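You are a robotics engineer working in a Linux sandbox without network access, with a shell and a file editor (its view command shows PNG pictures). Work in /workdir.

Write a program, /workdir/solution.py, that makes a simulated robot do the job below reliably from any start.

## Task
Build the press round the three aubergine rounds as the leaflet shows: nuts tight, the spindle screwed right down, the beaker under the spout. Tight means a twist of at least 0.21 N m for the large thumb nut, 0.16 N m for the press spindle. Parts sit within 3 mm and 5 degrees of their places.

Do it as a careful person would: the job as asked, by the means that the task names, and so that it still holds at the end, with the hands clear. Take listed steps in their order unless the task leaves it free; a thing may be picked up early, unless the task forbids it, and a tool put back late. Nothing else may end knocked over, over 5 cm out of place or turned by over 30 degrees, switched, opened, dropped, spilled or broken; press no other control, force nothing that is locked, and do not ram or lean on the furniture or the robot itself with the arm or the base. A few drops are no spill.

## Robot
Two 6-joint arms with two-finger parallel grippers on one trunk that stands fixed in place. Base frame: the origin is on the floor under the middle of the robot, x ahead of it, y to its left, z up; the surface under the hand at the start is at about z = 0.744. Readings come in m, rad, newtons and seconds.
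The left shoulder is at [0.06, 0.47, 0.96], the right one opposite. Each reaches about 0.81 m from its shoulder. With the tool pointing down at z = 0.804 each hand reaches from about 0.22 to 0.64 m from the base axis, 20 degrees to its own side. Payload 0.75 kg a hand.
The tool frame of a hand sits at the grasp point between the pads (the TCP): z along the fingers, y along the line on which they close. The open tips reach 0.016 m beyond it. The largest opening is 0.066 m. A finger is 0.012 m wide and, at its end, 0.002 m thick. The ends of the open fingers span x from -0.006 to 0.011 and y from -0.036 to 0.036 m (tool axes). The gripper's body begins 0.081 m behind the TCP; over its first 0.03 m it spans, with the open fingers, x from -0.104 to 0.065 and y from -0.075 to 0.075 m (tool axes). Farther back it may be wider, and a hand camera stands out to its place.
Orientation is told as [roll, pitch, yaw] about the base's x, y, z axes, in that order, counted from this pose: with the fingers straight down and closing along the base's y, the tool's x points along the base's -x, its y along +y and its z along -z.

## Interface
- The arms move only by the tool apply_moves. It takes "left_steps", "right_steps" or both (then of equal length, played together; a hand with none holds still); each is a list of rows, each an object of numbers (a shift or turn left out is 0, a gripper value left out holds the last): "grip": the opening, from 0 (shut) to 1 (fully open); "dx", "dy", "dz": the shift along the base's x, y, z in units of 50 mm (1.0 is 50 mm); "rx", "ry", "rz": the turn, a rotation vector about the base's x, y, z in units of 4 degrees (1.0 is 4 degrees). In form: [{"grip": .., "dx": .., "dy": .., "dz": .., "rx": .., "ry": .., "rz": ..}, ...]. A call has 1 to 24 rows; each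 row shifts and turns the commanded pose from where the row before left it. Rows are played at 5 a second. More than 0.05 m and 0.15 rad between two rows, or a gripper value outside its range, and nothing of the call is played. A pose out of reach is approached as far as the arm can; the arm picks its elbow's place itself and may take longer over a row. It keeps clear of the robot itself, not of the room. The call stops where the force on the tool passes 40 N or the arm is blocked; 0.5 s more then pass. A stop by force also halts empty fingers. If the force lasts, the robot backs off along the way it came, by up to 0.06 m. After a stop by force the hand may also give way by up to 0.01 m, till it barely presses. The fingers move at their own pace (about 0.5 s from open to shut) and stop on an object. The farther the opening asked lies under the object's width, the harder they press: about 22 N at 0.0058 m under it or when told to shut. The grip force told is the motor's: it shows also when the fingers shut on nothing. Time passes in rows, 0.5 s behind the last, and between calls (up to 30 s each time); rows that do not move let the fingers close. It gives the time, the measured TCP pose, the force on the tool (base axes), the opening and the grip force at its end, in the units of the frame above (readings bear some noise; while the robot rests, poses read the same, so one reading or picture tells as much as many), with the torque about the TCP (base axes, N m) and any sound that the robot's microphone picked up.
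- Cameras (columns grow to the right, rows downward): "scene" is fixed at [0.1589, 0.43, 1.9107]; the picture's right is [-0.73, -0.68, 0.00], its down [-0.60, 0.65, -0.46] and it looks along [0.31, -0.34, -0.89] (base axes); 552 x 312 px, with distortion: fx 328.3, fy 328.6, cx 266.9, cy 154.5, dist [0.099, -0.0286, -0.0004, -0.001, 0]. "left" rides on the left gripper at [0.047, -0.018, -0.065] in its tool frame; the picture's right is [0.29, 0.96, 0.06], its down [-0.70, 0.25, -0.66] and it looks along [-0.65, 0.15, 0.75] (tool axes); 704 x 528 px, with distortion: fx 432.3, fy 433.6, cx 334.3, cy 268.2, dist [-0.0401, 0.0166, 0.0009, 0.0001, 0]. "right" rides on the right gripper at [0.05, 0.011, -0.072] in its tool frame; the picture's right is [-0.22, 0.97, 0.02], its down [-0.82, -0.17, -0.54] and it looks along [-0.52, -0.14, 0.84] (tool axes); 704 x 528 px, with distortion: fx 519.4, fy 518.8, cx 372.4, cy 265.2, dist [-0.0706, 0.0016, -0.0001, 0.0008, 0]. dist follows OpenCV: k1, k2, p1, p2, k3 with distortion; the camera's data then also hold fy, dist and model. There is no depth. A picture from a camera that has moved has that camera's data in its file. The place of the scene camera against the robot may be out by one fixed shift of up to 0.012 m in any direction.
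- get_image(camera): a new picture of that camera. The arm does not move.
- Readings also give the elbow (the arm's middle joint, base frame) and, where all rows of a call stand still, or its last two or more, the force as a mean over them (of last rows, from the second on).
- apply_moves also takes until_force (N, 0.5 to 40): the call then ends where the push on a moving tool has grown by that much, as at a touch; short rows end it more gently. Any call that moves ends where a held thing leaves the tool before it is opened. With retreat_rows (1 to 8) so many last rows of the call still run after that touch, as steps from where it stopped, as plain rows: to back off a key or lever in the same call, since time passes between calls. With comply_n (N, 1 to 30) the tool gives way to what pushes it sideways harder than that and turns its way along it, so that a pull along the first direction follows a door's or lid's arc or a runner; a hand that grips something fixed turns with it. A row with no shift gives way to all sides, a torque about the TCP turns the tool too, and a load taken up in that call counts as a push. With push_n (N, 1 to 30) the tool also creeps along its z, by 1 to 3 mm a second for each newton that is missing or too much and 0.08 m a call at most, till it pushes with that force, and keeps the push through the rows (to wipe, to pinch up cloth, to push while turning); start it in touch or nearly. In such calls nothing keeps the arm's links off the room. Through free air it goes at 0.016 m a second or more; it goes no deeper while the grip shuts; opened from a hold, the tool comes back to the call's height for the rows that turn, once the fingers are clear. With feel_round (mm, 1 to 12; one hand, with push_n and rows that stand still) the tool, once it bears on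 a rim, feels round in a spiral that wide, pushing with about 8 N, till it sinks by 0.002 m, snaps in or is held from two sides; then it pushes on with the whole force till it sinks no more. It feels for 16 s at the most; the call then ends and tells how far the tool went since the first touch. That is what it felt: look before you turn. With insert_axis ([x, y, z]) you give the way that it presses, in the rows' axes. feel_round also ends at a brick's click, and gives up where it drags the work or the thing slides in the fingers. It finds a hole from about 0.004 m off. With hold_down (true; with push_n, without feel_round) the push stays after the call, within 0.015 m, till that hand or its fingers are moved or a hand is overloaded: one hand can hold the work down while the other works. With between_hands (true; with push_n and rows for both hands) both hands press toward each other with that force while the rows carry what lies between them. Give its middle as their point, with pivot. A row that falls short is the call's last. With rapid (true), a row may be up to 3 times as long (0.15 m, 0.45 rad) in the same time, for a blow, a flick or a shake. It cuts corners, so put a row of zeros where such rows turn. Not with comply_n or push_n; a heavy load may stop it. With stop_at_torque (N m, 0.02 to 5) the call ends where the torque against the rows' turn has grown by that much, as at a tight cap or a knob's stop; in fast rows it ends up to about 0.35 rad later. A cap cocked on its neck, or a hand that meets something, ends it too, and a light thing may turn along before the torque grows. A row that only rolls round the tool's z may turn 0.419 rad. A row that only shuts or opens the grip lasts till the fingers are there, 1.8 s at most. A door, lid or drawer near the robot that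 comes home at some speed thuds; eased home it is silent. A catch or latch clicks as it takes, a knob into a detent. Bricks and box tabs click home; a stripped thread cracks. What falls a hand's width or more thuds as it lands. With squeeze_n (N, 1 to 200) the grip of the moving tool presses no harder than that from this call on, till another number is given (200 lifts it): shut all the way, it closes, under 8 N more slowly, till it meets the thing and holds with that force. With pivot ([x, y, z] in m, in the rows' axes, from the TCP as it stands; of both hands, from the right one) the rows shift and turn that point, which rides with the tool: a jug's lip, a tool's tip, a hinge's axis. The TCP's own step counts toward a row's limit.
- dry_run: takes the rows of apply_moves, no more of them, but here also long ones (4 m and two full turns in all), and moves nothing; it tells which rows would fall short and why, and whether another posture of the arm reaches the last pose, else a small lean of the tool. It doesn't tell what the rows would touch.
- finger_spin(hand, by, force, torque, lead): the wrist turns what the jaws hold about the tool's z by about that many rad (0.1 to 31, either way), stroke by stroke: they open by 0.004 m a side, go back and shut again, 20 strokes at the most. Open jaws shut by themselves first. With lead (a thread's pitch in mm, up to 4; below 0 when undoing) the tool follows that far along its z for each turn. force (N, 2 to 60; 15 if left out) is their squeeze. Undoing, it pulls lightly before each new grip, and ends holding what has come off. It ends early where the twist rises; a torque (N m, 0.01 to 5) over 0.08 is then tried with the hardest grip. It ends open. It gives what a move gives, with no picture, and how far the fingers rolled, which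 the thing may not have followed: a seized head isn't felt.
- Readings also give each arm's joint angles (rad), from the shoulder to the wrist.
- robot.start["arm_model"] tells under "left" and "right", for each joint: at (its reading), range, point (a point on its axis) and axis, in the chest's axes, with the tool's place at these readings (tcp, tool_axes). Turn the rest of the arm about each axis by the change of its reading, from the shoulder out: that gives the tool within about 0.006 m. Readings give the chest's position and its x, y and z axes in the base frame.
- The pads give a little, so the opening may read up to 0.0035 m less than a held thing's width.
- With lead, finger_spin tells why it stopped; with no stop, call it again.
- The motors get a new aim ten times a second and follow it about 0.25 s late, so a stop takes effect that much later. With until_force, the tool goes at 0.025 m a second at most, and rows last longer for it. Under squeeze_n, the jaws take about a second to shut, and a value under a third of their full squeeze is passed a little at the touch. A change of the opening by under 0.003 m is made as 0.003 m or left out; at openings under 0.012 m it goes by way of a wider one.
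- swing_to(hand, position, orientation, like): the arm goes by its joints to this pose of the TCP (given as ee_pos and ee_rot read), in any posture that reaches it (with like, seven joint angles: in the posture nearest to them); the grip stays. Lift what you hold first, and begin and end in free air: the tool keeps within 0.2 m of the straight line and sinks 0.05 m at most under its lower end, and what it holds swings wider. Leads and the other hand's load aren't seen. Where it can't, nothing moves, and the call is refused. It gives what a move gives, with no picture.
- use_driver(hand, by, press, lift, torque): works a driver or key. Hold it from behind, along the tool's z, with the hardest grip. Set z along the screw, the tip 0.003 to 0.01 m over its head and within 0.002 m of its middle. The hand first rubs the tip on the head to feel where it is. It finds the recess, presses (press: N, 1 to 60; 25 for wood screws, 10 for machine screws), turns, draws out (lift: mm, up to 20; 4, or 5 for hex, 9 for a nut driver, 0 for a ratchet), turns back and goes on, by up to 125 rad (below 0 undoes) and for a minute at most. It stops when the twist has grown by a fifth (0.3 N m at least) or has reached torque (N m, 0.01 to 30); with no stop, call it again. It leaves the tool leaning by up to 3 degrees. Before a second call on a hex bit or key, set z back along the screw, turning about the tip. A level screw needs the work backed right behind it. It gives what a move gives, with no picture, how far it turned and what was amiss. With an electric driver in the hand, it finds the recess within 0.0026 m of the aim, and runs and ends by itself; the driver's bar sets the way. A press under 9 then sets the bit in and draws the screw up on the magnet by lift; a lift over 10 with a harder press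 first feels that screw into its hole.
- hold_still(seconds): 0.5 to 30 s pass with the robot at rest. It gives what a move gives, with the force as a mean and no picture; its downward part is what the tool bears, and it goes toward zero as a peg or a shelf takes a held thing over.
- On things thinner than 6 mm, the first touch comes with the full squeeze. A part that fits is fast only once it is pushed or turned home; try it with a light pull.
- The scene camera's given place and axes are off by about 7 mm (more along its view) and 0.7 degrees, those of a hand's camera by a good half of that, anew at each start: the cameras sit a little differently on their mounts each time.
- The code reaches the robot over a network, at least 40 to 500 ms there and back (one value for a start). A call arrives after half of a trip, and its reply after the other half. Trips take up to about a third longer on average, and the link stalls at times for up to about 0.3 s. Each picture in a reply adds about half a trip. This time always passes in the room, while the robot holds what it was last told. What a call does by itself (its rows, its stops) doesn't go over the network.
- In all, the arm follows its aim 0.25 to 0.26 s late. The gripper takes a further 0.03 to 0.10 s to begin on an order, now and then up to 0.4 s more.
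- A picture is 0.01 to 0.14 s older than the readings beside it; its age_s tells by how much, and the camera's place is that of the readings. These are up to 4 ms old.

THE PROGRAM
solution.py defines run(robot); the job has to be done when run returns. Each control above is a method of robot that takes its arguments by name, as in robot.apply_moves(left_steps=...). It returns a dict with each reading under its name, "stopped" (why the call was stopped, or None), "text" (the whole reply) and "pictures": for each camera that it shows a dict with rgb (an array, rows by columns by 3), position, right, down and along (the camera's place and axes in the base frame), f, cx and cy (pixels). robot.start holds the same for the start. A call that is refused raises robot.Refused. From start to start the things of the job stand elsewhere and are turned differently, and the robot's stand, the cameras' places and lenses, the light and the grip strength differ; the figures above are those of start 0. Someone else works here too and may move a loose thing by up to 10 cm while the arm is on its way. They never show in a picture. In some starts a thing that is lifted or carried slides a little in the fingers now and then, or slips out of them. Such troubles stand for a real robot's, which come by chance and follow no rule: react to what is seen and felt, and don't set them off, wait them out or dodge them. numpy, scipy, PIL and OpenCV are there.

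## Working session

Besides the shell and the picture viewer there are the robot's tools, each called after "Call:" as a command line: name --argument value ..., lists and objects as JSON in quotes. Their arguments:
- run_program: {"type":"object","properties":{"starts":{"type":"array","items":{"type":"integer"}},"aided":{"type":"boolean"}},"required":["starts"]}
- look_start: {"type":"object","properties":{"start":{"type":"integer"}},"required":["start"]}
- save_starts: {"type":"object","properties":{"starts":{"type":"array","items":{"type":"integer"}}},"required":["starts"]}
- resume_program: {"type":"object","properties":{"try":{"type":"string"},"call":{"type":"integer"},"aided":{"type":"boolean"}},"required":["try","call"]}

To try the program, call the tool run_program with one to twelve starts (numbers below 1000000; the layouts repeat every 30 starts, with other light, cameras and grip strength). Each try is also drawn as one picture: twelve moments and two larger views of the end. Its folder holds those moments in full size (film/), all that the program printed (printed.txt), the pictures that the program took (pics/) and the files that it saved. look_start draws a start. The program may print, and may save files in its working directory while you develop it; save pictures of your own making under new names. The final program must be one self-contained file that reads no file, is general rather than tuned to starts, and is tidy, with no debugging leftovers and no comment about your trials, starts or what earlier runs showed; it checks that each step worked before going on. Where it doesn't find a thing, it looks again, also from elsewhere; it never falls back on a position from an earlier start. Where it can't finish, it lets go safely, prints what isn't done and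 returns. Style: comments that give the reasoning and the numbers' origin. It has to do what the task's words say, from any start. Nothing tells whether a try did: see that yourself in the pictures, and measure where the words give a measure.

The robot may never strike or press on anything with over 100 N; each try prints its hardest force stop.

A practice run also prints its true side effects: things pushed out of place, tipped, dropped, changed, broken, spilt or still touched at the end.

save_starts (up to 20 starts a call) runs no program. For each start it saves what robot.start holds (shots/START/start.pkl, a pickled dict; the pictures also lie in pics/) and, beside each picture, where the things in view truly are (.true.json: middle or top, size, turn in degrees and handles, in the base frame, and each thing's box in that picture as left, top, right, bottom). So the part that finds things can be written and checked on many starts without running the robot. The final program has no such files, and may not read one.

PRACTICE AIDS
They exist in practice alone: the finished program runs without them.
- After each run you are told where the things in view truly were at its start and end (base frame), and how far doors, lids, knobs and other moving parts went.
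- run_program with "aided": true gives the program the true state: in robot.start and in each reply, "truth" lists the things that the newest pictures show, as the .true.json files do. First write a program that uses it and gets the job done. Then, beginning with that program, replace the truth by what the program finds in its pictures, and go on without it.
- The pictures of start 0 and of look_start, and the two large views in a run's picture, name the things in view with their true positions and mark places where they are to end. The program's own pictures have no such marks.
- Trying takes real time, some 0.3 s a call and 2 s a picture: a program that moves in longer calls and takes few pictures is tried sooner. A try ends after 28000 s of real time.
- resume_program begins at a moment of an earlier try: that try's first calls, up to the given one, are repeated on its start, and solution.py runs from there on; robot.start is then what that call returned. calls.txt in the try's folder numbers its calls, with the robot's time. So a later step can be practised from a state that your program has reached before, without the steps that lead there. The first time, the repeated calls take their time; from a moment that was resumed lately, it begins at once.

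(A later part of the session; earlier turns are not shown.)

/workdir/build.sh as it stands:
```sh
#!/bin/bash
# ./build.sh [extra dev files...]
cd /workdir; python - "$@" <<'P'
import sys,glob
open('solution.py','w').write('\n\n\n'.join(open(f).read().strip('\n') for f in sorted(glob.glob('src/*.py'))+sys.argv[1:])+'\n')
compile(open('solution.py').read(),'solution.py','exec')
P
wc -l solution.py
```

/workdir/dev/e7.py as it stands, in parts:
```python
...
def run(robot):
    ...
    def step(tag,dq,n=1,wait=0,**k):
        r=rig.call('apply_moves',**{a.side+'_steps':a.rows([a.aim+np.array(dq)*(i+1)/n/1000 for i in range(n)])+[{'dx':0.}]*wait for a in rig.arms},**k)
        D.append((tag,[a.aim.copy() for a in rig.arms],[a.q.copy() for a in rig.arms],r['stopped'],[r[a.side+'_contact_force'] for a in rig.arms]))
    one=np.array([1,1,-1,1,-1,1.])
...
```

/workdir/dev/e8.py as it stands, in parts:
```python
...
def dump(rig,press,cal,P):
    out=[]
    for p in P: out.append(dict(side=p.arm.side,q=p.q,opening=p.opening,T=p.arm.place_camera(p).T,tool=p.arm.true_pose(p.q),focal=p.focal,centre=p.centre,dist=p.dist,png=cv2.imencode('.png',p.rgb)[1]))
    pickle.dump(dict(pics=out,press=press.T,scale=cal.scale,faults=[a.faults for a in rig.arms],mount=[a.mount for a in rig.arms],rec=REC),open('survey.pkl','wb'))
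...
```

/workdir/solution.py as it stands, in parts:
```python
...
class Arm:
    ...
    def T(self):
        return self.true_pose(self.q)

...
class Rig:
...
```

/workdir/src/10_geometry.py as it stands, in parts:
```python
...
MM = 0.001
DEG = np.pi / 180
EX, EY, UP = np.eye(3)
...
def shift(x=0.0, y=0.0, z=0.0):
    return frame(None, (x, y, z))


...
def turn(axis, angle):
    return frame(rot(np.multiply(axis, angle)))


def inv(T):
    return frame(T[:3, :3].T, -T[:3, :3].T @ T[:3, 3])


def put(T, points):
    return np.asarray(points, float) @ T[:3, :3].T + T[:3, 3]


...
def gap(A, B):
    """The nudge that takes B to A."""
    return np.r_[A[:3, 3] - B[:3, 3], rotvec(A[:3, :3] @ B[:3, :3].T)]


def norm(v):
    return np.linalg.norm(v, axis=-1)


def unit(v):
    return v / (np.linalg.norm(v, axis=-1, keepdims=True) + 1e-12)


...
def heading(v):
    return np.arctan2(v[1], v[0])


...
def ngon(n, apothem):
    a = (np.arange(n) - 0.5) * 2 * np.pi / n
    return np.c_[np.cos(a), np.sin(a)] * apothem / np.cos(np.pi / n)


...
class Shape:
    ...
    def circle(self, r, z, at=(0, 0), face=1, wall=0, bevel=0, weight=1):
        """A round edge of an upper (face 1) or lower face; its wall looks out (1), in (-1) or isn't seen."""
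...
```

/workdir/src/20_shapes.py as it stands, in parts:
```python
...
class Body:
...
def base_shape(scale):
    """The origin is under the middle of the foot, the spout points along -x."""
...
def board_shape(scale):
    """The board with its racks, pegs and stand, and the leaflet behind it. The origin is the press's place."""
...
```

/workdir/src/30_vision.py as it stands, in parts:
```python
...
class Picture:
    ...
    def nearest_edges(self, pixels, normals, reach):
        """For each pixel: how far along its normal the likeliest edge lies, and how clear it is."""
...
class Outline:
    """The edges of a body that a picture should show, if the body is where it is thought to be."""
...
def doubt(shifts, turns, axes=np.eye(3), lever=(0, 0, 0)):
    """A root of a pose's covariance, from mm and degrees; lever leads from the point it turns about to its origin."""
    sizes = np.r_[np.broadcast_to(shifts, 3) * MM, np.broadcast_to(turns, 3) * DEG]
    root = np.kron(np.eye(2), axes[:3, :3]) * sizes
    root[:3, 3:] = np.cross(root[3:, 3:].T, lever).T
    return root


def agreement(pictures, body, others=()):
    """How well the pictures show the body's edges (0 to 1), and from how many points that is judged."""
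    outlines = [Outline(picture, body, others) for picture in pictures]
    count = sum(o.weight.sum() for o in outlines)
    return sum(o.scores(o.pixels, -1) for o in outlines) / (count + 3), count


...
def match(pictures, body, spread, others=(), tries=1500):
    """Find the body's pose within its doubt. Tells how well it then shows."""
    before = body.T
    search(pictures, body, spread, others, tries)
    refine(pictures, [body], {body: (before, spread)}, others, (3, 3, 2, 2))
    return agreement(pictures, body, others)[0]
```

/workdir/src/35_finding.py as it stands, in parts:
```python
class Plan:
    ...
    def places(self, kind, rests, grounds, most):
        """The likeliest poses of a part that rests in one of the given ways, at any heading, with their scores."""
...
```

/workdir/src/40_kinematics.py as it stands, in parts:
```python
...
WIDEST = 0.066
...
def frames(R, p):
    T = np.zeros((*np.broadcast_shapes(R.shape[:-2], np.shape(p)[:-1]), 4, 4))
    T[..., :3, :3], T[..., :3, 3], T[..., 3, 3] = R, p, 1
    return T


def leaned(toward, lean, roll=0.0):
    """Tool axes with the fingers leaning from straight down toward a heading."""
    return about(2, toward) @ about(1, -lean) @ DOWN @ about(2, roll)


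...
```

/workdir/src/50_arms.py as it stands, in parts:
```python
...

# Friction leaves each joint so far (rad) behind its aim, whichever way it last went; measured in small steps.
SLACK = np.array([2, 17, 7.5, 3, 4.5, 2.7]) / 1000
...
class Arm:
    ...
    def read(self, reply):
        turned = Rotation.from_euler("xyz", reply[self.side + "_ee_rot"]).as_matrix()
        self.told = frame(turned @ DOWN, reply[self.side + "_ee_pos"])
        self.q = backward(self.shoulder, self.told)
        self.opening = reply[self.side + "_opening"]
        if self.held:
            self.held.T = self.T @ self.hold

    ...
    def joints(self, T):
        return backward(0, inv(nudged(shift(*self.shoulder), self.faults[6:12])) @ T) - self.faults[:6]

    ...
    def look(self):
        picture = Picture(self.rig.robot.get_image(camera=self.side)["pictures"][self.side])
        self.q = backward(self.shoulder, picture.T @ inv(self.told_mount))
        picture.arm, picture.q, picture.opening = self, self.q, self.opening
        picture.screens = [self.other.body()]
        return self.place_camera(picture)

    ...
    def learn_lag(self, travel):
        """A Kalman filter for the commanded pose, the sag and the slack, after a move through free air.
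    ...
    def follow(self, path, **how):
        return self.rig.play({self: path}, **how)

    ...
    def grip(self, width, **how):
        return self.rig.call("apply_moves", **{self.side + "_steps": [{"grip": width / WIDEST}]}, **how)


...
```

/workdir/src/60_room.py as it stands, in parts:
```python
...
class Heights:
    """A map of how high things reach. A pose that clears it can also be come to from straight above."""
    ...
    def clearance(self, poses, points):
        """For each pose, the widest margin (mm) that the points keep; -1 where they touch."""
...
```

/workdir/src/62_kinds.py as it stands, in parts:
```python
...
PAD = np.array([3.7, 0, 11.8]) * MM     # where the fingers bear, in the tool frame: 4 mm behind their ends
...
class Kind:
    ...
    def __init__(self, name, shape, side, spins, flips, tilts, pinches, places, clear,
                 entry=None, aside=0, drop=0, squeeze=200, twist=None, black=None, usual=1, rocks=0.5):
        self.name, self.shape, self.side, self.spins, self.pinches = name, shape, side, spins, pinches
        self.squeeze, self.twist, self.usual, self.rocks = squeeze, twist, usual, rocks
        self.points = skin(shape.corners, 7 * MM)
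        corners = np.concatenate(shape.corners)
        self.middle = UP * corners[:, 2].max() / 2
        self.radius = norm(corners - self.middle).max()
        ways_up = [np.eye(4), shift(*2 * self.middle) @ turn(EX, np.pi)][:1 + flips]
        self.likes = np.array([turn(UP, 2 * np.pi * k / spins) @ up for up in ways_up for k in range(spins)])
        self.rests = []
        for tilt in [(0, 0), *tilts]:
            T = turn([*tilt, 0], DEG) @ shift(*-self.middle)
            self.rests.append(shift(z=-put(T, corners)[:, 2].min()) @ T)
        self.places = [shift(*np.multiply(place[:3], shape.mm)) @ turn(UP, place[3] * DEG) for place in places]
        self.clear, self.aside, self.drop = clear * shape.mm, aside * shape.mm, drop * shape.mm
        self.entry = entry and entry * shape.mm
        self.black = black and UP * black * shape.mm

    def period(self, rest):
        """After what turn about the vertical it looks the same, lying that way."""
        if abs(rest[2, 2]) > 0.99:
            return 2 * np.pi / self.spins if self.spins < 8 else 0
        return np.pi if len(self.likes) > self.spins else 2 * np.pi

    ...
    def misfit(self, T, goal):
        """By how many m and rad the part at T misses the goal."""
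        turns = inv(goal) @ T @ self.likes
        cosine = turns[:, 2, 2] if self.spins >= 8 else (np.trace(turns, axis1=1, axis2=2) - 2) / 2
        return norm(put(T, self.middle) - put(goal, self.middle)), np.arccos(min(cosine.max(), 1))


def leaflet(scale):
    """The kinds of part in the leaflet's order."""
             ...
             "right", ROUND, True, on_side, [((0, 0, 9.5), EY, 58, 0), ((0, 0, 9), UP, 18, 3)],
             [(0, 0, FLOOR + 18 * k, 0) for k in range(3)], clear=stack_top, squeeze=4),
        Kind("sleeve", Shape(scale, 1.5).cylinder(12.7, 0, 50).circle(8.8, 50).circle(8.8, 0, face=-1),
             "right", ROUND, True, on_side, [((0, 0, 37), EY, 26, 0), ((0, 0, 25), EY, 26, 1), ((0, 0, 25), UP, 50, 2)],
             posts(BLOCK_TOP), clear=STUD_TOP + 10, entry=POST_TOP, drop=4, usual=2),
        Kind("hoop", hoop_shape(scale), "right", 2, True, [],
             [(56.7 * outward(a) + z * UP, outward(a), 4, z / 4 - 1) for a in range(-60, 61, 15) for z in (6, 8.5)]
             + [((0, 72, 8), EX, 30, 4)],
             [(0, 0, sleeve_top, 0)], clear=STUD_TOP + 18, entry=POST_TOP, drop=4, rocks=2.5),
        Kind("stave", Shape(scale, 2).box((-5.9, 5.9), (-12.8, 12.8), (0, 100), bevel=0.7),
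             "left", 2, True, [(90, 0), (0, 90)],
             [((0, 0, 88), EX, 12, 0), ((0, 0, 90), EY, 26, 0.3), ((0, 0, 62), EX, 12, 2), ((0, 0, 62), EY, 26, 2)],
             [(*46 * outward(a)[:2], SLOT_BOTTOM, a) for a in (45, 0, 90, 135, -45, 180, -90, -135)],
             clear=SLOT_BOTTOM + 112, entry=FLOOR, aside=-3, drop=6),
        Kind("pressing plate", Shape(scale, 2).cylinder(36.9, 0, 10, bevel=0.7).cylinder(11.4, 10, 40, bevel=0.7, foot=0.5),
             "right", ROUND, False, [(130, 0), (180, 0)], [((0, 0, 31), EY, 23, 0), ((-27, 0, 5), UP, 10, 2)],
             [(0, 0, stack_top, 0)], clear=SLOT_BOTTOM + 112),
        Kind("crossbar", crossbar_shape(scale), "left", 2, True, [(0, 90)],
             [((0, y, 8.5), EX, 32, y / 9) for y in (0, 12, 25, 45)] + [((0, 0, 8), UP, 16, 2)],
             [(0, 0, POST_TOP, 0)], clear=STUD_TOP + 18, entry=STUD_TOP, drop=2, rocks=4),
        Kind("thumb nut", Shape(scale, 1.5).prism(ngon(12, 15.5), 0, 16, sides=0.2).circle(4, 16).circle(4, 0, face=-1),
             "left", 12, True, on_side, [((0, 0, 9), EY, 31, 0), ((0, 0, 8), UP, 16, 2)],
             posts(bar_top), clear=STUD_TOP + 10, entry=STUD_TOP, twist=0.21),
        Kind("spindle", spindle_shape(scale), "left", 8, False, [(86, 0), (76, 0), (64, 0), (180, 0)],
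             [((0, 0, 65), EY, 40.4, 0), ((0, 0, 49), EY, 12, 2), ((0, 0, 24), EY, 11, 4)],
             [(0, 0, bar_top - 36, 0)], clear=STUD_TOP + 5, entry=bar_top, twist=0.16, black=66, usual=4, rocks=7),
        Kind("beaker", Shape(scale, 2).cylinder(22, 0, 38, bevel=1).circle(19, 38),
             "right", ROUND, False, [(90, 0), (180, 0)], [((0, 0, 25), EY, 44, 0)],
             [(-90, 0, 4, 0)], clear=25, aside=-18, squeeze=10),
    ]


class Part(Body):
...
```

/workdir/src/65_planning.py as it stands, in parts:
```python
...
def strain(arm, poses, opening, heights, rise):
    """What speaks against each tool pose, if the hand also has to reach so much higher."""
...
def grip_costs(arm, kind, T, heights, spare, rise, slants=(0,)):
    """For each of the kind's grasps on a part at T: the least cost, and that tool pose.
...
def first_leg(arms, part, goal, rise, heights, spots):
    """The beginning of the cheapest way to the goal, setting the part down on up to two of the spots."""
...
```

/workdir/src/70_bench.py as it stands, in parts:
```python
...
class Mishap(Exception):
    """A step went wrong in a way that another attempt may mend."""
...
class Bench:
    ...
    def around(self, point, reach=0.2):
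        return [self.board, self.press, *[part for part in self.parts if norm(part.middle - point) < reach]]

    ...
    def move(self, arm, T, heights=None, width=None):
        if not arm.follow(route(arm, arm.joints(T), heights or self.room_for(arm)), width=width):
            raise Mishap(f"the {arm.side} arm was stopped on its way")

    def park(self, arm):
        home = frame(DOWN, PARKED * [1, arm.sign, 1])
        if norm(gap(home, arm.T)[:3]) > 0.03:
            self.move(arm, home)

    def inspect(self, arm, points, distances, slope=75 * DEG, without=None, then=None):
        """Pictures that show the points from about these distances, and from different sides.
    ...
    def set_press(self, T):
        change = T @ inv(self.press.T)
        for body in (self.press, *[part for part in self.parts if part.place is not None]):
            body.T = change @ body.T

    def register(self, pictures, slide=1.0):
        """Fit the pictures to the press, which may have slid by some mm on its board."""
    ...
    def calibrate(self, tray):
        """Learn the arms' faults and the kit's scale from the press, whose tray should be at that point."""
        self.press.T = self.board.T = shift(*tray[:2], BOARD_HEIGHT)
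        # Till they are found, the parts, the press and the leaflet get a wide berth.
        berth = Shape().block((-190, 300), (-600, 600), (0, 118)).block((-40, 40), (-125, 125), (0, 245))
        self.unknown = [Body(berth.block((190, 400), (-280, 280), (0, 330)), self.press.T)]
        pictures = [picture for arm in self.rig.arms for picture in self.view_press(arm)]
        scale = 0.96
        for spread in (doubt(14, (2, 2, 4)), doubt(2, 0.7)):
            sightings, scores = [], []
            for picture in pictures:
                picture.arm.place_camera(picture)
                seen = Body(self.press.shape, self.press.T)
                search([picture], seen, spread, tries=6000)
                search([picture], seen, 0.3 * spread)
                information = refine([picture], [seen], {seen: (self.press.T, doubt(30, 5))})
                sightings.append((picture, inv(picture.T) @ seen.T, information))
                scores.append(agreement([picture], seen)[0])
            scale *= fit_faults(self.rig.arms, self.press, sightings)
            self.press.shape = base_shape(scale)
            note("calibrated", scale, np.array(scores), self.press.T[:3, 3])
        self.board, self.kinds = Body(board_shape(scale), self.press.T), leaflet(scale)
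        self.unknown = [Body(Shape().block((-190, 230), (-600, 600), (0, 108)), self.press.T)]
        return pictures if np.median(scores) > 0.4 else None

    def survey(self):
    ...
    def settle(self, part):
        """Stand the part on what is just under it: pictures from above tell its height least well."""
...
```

```bash
cd /workdir && sed -i 's/doubt(14, (2, 2, 4))/doubt(17, (2, 2, 4))/; s/tries=6000)/tries=10000)/' src/70_bench.py && sed -i 's/"left", 2, True, \[(0, 90)\],/"left", 2, True, [(0, 28), (0, -28), (0, 90)],/; s/drop=2, rocks=4)/drop=2, usual=3, rocks=5)/; s/rocks=2.5/rocks=4/' src/62_kinds.py && cat > src/80_handling.py <<'E'
# ---------------------------------------------------------------- taking and placing

def way_out(T):
    """The steepest direction in which the fingers slide off what lies between them."""
    return unit(UP - T[2, 1] * T[:3, 1])


class Handler(Bench):
    def go(self, arm, T, step=0.012, **how):
        if not arm.go(T, step, **how):
            raise Mishap(f"the {arm.side} arm was stopped")

    def hover(self, arm, T, within=1.2 * MM):
        for _ in range(4):
            miss = gap(arm.T, T)
            if norm(miss[:3]) + 0.05 * norm(miss[3:]) < within:
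                break
            self.go(arm, T)

    def nearer_arm(self, point):
        return min(self.rig.arms, key=lambda arm: norm(point - arm.shoulder))

    def locate(self, arm, part, then=None):
        """Look at a loose part from close by. Tells whether it is still there."""
        points = put(part.T, part.kind.points[::len(part.kind.points) // 12 + 1])
        size = part.kind.radius
        pictures = self.inspect(arm, points, [0.19 + 0.6 * size, 0.13 + 0.8 * size], 62 * DEG, part, then)
        before, rocks = part.T, part.kind.rocks
        spread = doubt((3, 3, 1), (rocks / 2, rocks / 2, 4), lever=part.T[:3, 3] - part.middle)
        others = self.around(part.middle)
        match(pictures, part, spread, others)
        scores = [agreement([picture], part, others)[0] for picture in pictures]
        note("located", part.kind.name, np.array(scores), gap(part.T, before) * 1000, show=(pictures, [part], others))
        self.settle(part)
        return scores[-1] > 0.2

    def spots(self, part, heights):
        """Poses on the free table before the board in which the part could be set down, to be taken anew."""
        kind, spots = part.kind, []
        for (x, y), rest in itertools.product(((0.27, 0.1), (0.27, -0.1), (0.3, 0.27), (0.3, -0.27)), kind.steady):
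            yaws = np.arange(0, max(kind.period(rest) - 0.01, 0.01), np.pi / 4)
            spots += [shift(x, y, self.table) @ turn(UP, yaw) @ rest for yaw in yaws]
        spots = np.array(spots)
        return spots[heights.clearance(shift(z=13 * MM) @ spots, kind.points) >= 12]

    def plan(self, part, place, arms=None):
        kind, heights = part.kind, self.heights(part)
        goal = self.press.T @ place @ shift(kind.aside * (kind.entry is None), 0, kind.drop)
        leg = first_leg(self.rig.arms, part, goal, kind.clear - place[2, 3] - kind.drop, heights, self.spots(part, heights))
        note("plan", kind.name, leg.arm.side, leg.cost, leg.grasp.width * 1000, leg.grasp.tool[:3, 2], leg.pose[:3, 2], leg.spot is not None)
        return leg

    def pick(self, part, leg):
        arm, grasp = leg.arm, leg.grasp
        out = way_out(leg.pose)
        above = shift(*25 * MM * out) @ leg.pose
        arm.grip(grasp.opening(5) * MM)
        self.move(arm, above)
        self.hover(arm, above, 2.5 * MM)
        self.go(arm, leg.pose, 0.007, touching=True)
        if norm(gap(arm.T, leg.pose)[:3]) > 1.6 * MM:
            arm.learn_lag(0.1)
            self.go(arm, leg.pose, touching=True)
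        note("at grasp", gap(arm.T, leg.pose) * 1000)
        arm.grip(0, squeeze_n=part.kind.squeeze)
        note("gripped", arm.opening * 1000, grasp.width * 1000, gap(arm.T, leg.pose) * 1000)
        arm.held, arm.hold = part, inv(grasp.tool)
        self.go(arm, shift(z=25 * MM) @ leg.pose, 0.008)
        self.check_grip(arm, grasp.width)

    def check_grip(self, arm, width):
        if not max(width - 4.5 * MM, 0.6 * MM) < arm.opening < width + 4.5 * MM:
            raise Mishap(f"the {arm.held.kind.name} is not in the fingers")

    def measure(self, arm, loose=1.0):
        """See how the held part sits, with the other hand's camera from two sides and with its own."""
        part = arm.held
        points = put(part.T, part.kind.points[::len(part.kind.points) // 14 + 1])
        # The picture has to show what lies just under the part, too.
        points = np.r_[points, points[np.argsort(points[:, 2])[:4]] - 3 * MM * UP]
        distance = 0.16 + part.kind.radius
        pictures = self.inspect(arm.other, points, [distance] * 2, 35 * DEG, part) + [arm.look()]
        self.register(pictures)
        lever = part.T[:3, 3] - put(arm.T, PAD)
        spread = loose * doubt((3, 1.5, 3), (4, 7, 3), arm.T, lever)
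        others, before = self.around(part.middle), part.T
        score = match(pictures, part, spread, others, 5000)
        note("measured", score, gap(inv(arm.T) @ part.T, inv(arm.T) @ before) * 1000, show=(pictures, [part, self.press], others))
        if score < 0.2:
            raise Mishap(f"the {part.kind.name} is not seen in the fingers")
        arm.hold = inv(arm.T) @ part.T

    def best_turn(self, arm, goal, rise):
        """Of the poses that are as good as the goal, the one that the hand can best bring the part to."""
        goals = goal @ arm.held.kind.likes
        opening = min(round(arm.opening / MM) + 5, 66)
        cost = strain(arm, goals @ inv(arm.hold), opening, self.heights(arm.held), rise)
        return cost.min(), arm.held.kind.likes[cost.argmin()]

    def release(self, arm, spare=3.5 * MM):
        arm.grip(min(arm.opening + 2 * spare, WIDEST), squeeze_n=200)
        part, arm.held = arm.held, None
        arm.go(shift(*25 * MM * way_out(arm.T)) @ arm.T, 0.008)
        return part

    def set_down(self, arm, spot):
        goal = spot @ self.best_turn(arm, spot, 0.025)[1]
        self.move(arm, shift(z=0.03) @ goal @ inv(arm.hold))
        self.measure(arm)
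        self.park(arm.other)
        self.go(arm, shift(z=6 * MM) @ goal @ inv(arm.hold))
        self.go(arm, shift(z=-0.7 * MM) @ goal @ inv(arm.hold), 0.003, touching=True)
        self.release(arm, 6 * MM)

    def insert(self, arm, place):
        kind = arm.held.kind
        clear = kind.clear - place[2, 3]
        like = self.best_turn(arm, self.press.T @ place @ shift(kind.aside * (kind.entry is None), 0, kind.drop), clear - kind.drop)[1]

        def tool(height, aside=0.0):
            return self.press.T @ place @ shift(aside, 0, height) @ like @ inv(arm.hold)

        self.move(arm, tool(clear, kind.aside))
        self.measure(arm)
        low = (kind.entry - place[2, 3] if kind.entry else 0) + 4 * MM
        self.hover(arm, tool(clear, kind.aside))
        self.go(arm, tool(low, kind.aside))
        self.hover(arm, tool(low))
        self.measure(arm, 0.4)
        if kind.entry:
            self.peck(arm, tool(low - 4 * MM))
        else:
            self.hover(arm, tool(low), 1 * MM)
        if not kind.twist:
            self.go(arm, tool(kind.drop - 0.5 * MM), 0.008, touching=True)
            note("placed", gap(arm.T, tool(kind.drop)) * 1000)
            self.release(arm)

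    def peck(self, arm, mouth):
        """Dab the part down round the pose at which it meets its fit, till it goes in.

        Each dab lands a little off at random; where it was held up, the fit can't be, and the next goes
        where it is now likeliest.
        """
        grid = np.moveaxis(np.mgrid[-4:4.1:0.2, -4:4.1:0.2], 0, -1) * MM
        belief, drift = (1 + (norm(grid) / MM) ** 2) ** -2, np.zeros(2)
        for _ in range(14):
            chance = cv2.GaussianBlur(belief, (0, 0), 3)
            aim = grid[np.unravel_index(chance.argmax(), chance.shape)]
            poses = [shift(*aim - drift, z * MM) @ mouth for z in (4, 4, 2, 0.5, -1, -3, -5, -5)]
            if not arm.follow(list(arm.joints(np.array(poses))), touching=True):
                raise Mishap(f"the {arm.side} arm was stopped")
            landed = put(arm.T @ arm.hold, np.zeros(3)) - put(mouth @ arm.hold, np.zeros(3))
            note("peck", aim * 1000, landed * 1000, self.rig.reply[arm.side + "_contact_force"])
            if landed[2] < -3 * MM:
                return
            belief *= 1 - 0.85 * np.exp(-(norm(grid - landed[:2]) / (0.6 * MM)) ** 2)
            drift += 0.35 * (landed[:2] - aim)
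        raise Mishap(f"the {arm.held.kind.name} does not go in")

    def find_press(self, arm, slide):
        points = put(self.press.T, np.array([(*p, z) for p in ngon(6, 68) for z in (12, 74)]) * self.press.shape.mm)
        pictures = self.inspect(arm, points, [0.25, 0.25], 55 * DEG)
        self.register(pictures, slide)

    def slide_press(self, forward):
        """Take the press by its spout and slide it till it stands so far before its own place."""
        for _ in range(3):
            way = -forward - put(inv(self.board.T), self.press.T[:3, 3])[0]
            if abs(way) < 7 * MM:
                return True
            spout = put(self.press.T, np.array([-74, 0, 52]) * self.press.shape.mm)
            R = leaned(heading(self.press.T[:3, 0]), np.arange(20, 66, 5) * DEG)
            poses, heights = frames(R, spout - R @ PAD), self.heights()
            costs = np.array([strain(arm, poses, 26, heights, 0.02) + strain(arm, shift(max(way, 0)) @ poses, 26, Heights([], 0), 0)
                              for arm in self.rig.arms])
            which, lean = np.unravel_index(costs.argmin(), costs.shape)
            arm, pose = self.rig.arms[which], poses[lean]
            back = shift(*self.press.T[:3, :3] @ [-0.02, 0, 0.02])
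            self.park(arm.other)
            arm.grip(26 * MM)
            self.move(arm, back @ pose)
            self.hover(arm, back @ pose, 2.5 * MM)
            self.hover(arm, pose, 1.5 * MM)
            arm.grip(0, squeeze_n=200)
            start, step = arm.T, way * self.board.T[:3, 0]
            note("spout", arm.opening * 1000, costs.min())
            arm.go(shift(*step) @ start, 0.005, touching=True)
            note("slid", gap(arm.T, start) * 1000, step * 1000, self.rig.reply[arm.side + "_contact_force"], self.rig.reply["stopped"], arm.opening * 1000)
            # The soft arm trails its load; ask for that much more, then take the strain off.
            arm.go(shift(*2 * step - gap(arm.T, start)[:3] * [1, 1, 0]) @ start, 1, touching=True)
            note("slid", gap(arm.T, start) * 1000, step * 1000, self.rig.reply[arm.side + "_contact_force"], self.rig.reply["stopped"], arm.opening * 1000)
            arm.go(shift(*gap(arm.T, start)[:2]) @ start, 1, touching=True)
            self.set_press(shift(*gap(arm.T, start)[:2]) @ self.press.T)
            arm.grip(30 * MM)
            arm.go(back @ arm.T)
            self.find_press(arm, 8)
        return False
E
python - <<'E'
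s=open('/workdir/src/62_kinds.py').read()
s=s.replace("usual=1, rocks=0.5):","usual=1, rocks=0.5, steady=(0,)):").replace("        self.places = [shift","        self.steady = [self.rests[k] for k in steady]\n        self.places = [shift")
s=s.replace("usual=4, rocks=7)","usual=4, rocks=7, steady=(2,))").replace("aside=-3, drop=6)","aside=-3, drop=6, steady=(0, 2))")
open('/workdir/src/62_kinds.py','w').write(s)
E
cat > src/90_job.py <<'E'
# ---------------------------------------------------------------- the job

class Builder(Handler):
    def order(self, kind):
        """Staves get in each other's way: the one that is easiest with all others there comes last, and so on."""
        if len(kind.places) < 4:
            return kind.places
        left, order = [Part(kind, self.press.T @ place) for place in kind.places], []
        own = np.array([grasp.cost for grasp in kind.grasps])

        def cost(part):
            heights = self.heights(part, left)
            rise = kind.clear - kind.places[0][2, 3] - kind.drop
            return min((grip_costs(arm, kind, shift(z=kind.drop) @ part.T, heights, 2.5, rise)[0] + 2 * own).min()
                       + REGRIP * (arm.side != kind.side) for arm in self.rig.arms)

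        while left:
            easiest = min(left, key=cost)
            left.remove(easiest)
            order.insert(0, inv(self.press.T) @ easiest.T)
        return order

    def check(self, arm, part, place):
        """Whether the part is seen to sit in its place."""
        kind = part.kind
        part.T = self.press.T @ place
        points = put(part.T, kind.points[::len(kind.points) // 14 + 1])
        pictures = self.inspect(arm, points, [0.17 + kind.radius] * 2, 40 * DEG, part)
        self.register(pictures)
        part.T, others = self.press.T @ place, self.around(part.middle)
        score = match(pictures, part, doubt((1.5, 1.5, 6), 1.5), others, 3000)
        off, askew = kind.misfit(part.T, self.press.T @ place)
        note("checked", score, off * 1000, askew / DEG, show=(pictures, [part, self.press], others))
        return score > 0.2 and off < 2.6 * MM and askew < 4 * DEG

    def fit(self, kind, place):
        legs = {part: self.plan(part, place) for part in self.parts if part.kind is kind and part.place is None}
        part = min(legs, key=lambda part: legs[part].cost)
        leg = legs[part]
        for _ in range(4):
            self.park(leg.arm.other)
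            if not self.locate(leg.arm, part, leg.pose):
                raise Mishap("gone")
            leg = self.plan(part, place)
            self.park(leg.arm.other)
            self.pick(part, leg)
            if leg.spot is None:
                break
            self.set_down(leg.arm, leg.spot)
            leg = self.plan(part, place)
        self.insert(leg.arm, place)
        if kind.twist:
            return
        self.park(leg.arm)
        if not self.check(leg.arm.other, part, place):
            raise Mishap("misplaced")
        part.place = place
E
cat > dev/h.py <<'E'
# ---- dev harness
import pickle,time,traceback,os
LOG=open('log.txt','w'); CALLS=[0]; T0=time.time(); SHOWN=[0]
np.set_printoptions(precision=2,suppress=True,linewidth=250)
def _f(a):
    if isinstance(a,(float,np.floating)): return f'{a:.3f}'
    if isinstance(a,list) and a and isinstance(a[0],(float,np.floating)): return str(np.array(a))
    return str(a)
def note(*a,show=None):
    tag=''
    if show:
        pics,bodies,others=show; ims=[]
        for p in pics:
            im=(255*(p.rgb[...,::-1]/255.)**.8).astype(np.uint8).copy()
            for b in bodies:
                o=Outline(p,b,[*bodies,*others])
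                if not len(o.pixels): continue
                off,w=p.nearest_edges(o.pixels,o.normals,3)
                for u,of,ww in zip(o.pixels,off,w): cv2.circle(im,tuple(np.round(u*8).astype(int)),5,(0,255,0) if ww>0 and abs(of)<1 else (255,100,0),-1,cv2.LINE_AA,3)
            ims.append(im[::-1,::-1])
        tag=f'v{CALLS[0]:04d}.jpg'; cv2.imwrite(tag,np.hstack(ims),[1,88])
    print(f'{CALLS[0]} {time.time()-T0:.0f}s',*map(_f,a),tag,file=LOG,flush=True)
class Counted:
    def __init__(s,r): s.r=r; s.start=r.start; s.Refused=r.Refused
    def __getattr__(s,k):
        if k.startswith('__'): raise AttributeError(k)
        def f(**a):
            out=getattr(s.r,k)(**a); CALLS[0]+=1
            if out.get('stopped'): note('STOP',out['stopped'])
            t=out.get('text','')
            for l in t.split('\n'):
                if 'sound' in l.lower() or 'heard' in l.lower(): note('SOUND',l[:200])
            if out.get('truth'):
                for t in out['truth']: print(CALLS[0],t,file=TR,flush=True)
            return out
        return f
    def __reduce__(s): return (int,(0,))
TR=open('truth.txt','w')
class _P(pickle.Pickler):
    def persistent_id(s,o):
        if isinstance(o,type) and globals().get(o.__name__) is o and o.__module__==Body.__module__: return o.__name__
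class _U(pickle.Unpickler):
    def persistent_load(s,k): return globals()[k]
def save(b,name):
    _P(open(f'cp_{name}.pkl','wb')).dump((CALLS[0],b)); note('CHECKPOINT',name)
def load(robot,f):
    CALLS[0],b=_U(open(f,'rb')).load(); b.rig.robot=Counted(robot); s=b.board.shape.mm/MM
    new={k.name:k for k in leaflet(s)}; b.kinds=list(new.values()); b.press.shape=base_shape(s); b.board.shape=board_shape(s)
    for p in b.parts: p.kind=new[p.kind.name]; p.shape=p.kind.shape
    return b
E
cat > dev/r1.py <<'E'
def run(robot):
    b=Builder(Rig(Counted(robot)))
    try:
        b.survey(); save(b,'survey')
        b.slide_press(90*b.press.shape.mm); save(b,'slid')
        for k in b.kinds[:6]:
            for i,pl in enumerate(b.order(k)):
                b.fit(k,pl); save(b,k.name.split()[-1]+str(i))
    except Exception as e:
        note(traceback.format_exc()); print(repr(e))
E
./build.sh dev/h.py dev/r1.py
```

```text
1756 solution.py
```

```bash
cd /workdir && ls && cat build.sh && wc -l src/*.py dev/h.py dev/r1.py dev/d.py
```

```text
build.sh
dev
pics
runs
shots
solution.py
src
start0
tile.py
tmp
#!/bin/bash
# ./build.sh [extra dev files...]
cd /workdir; python - "$@" <<'P'
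import sys,glob
open('solution.py','w').write('\n\n\n'.join(open(f).read().strip('\n') for f in sorted(glob.glob('src/*.py'))+sys.argv[1:])+'\n')
compile(open('solution.py').read(),'solution.py','exec')
P
wc -l solution.py
  215 src/10_geometry.py
   94 src/20_shapes.py
  226 src/30_vision.py
   82 src/35_finding.py
   67 src/40_kinematics.py
  220 src/50_arms.py
  116 src/60_room.py
  126 src/62_kinds.py
   69 src/65_planning.py
  200 src/70_bench.py
  198 src/80_handling.py
   57 src/90_job.py
   50 dev/h.py
   10 dev/r1.py
   96 dev/d.py
 1826 total
```

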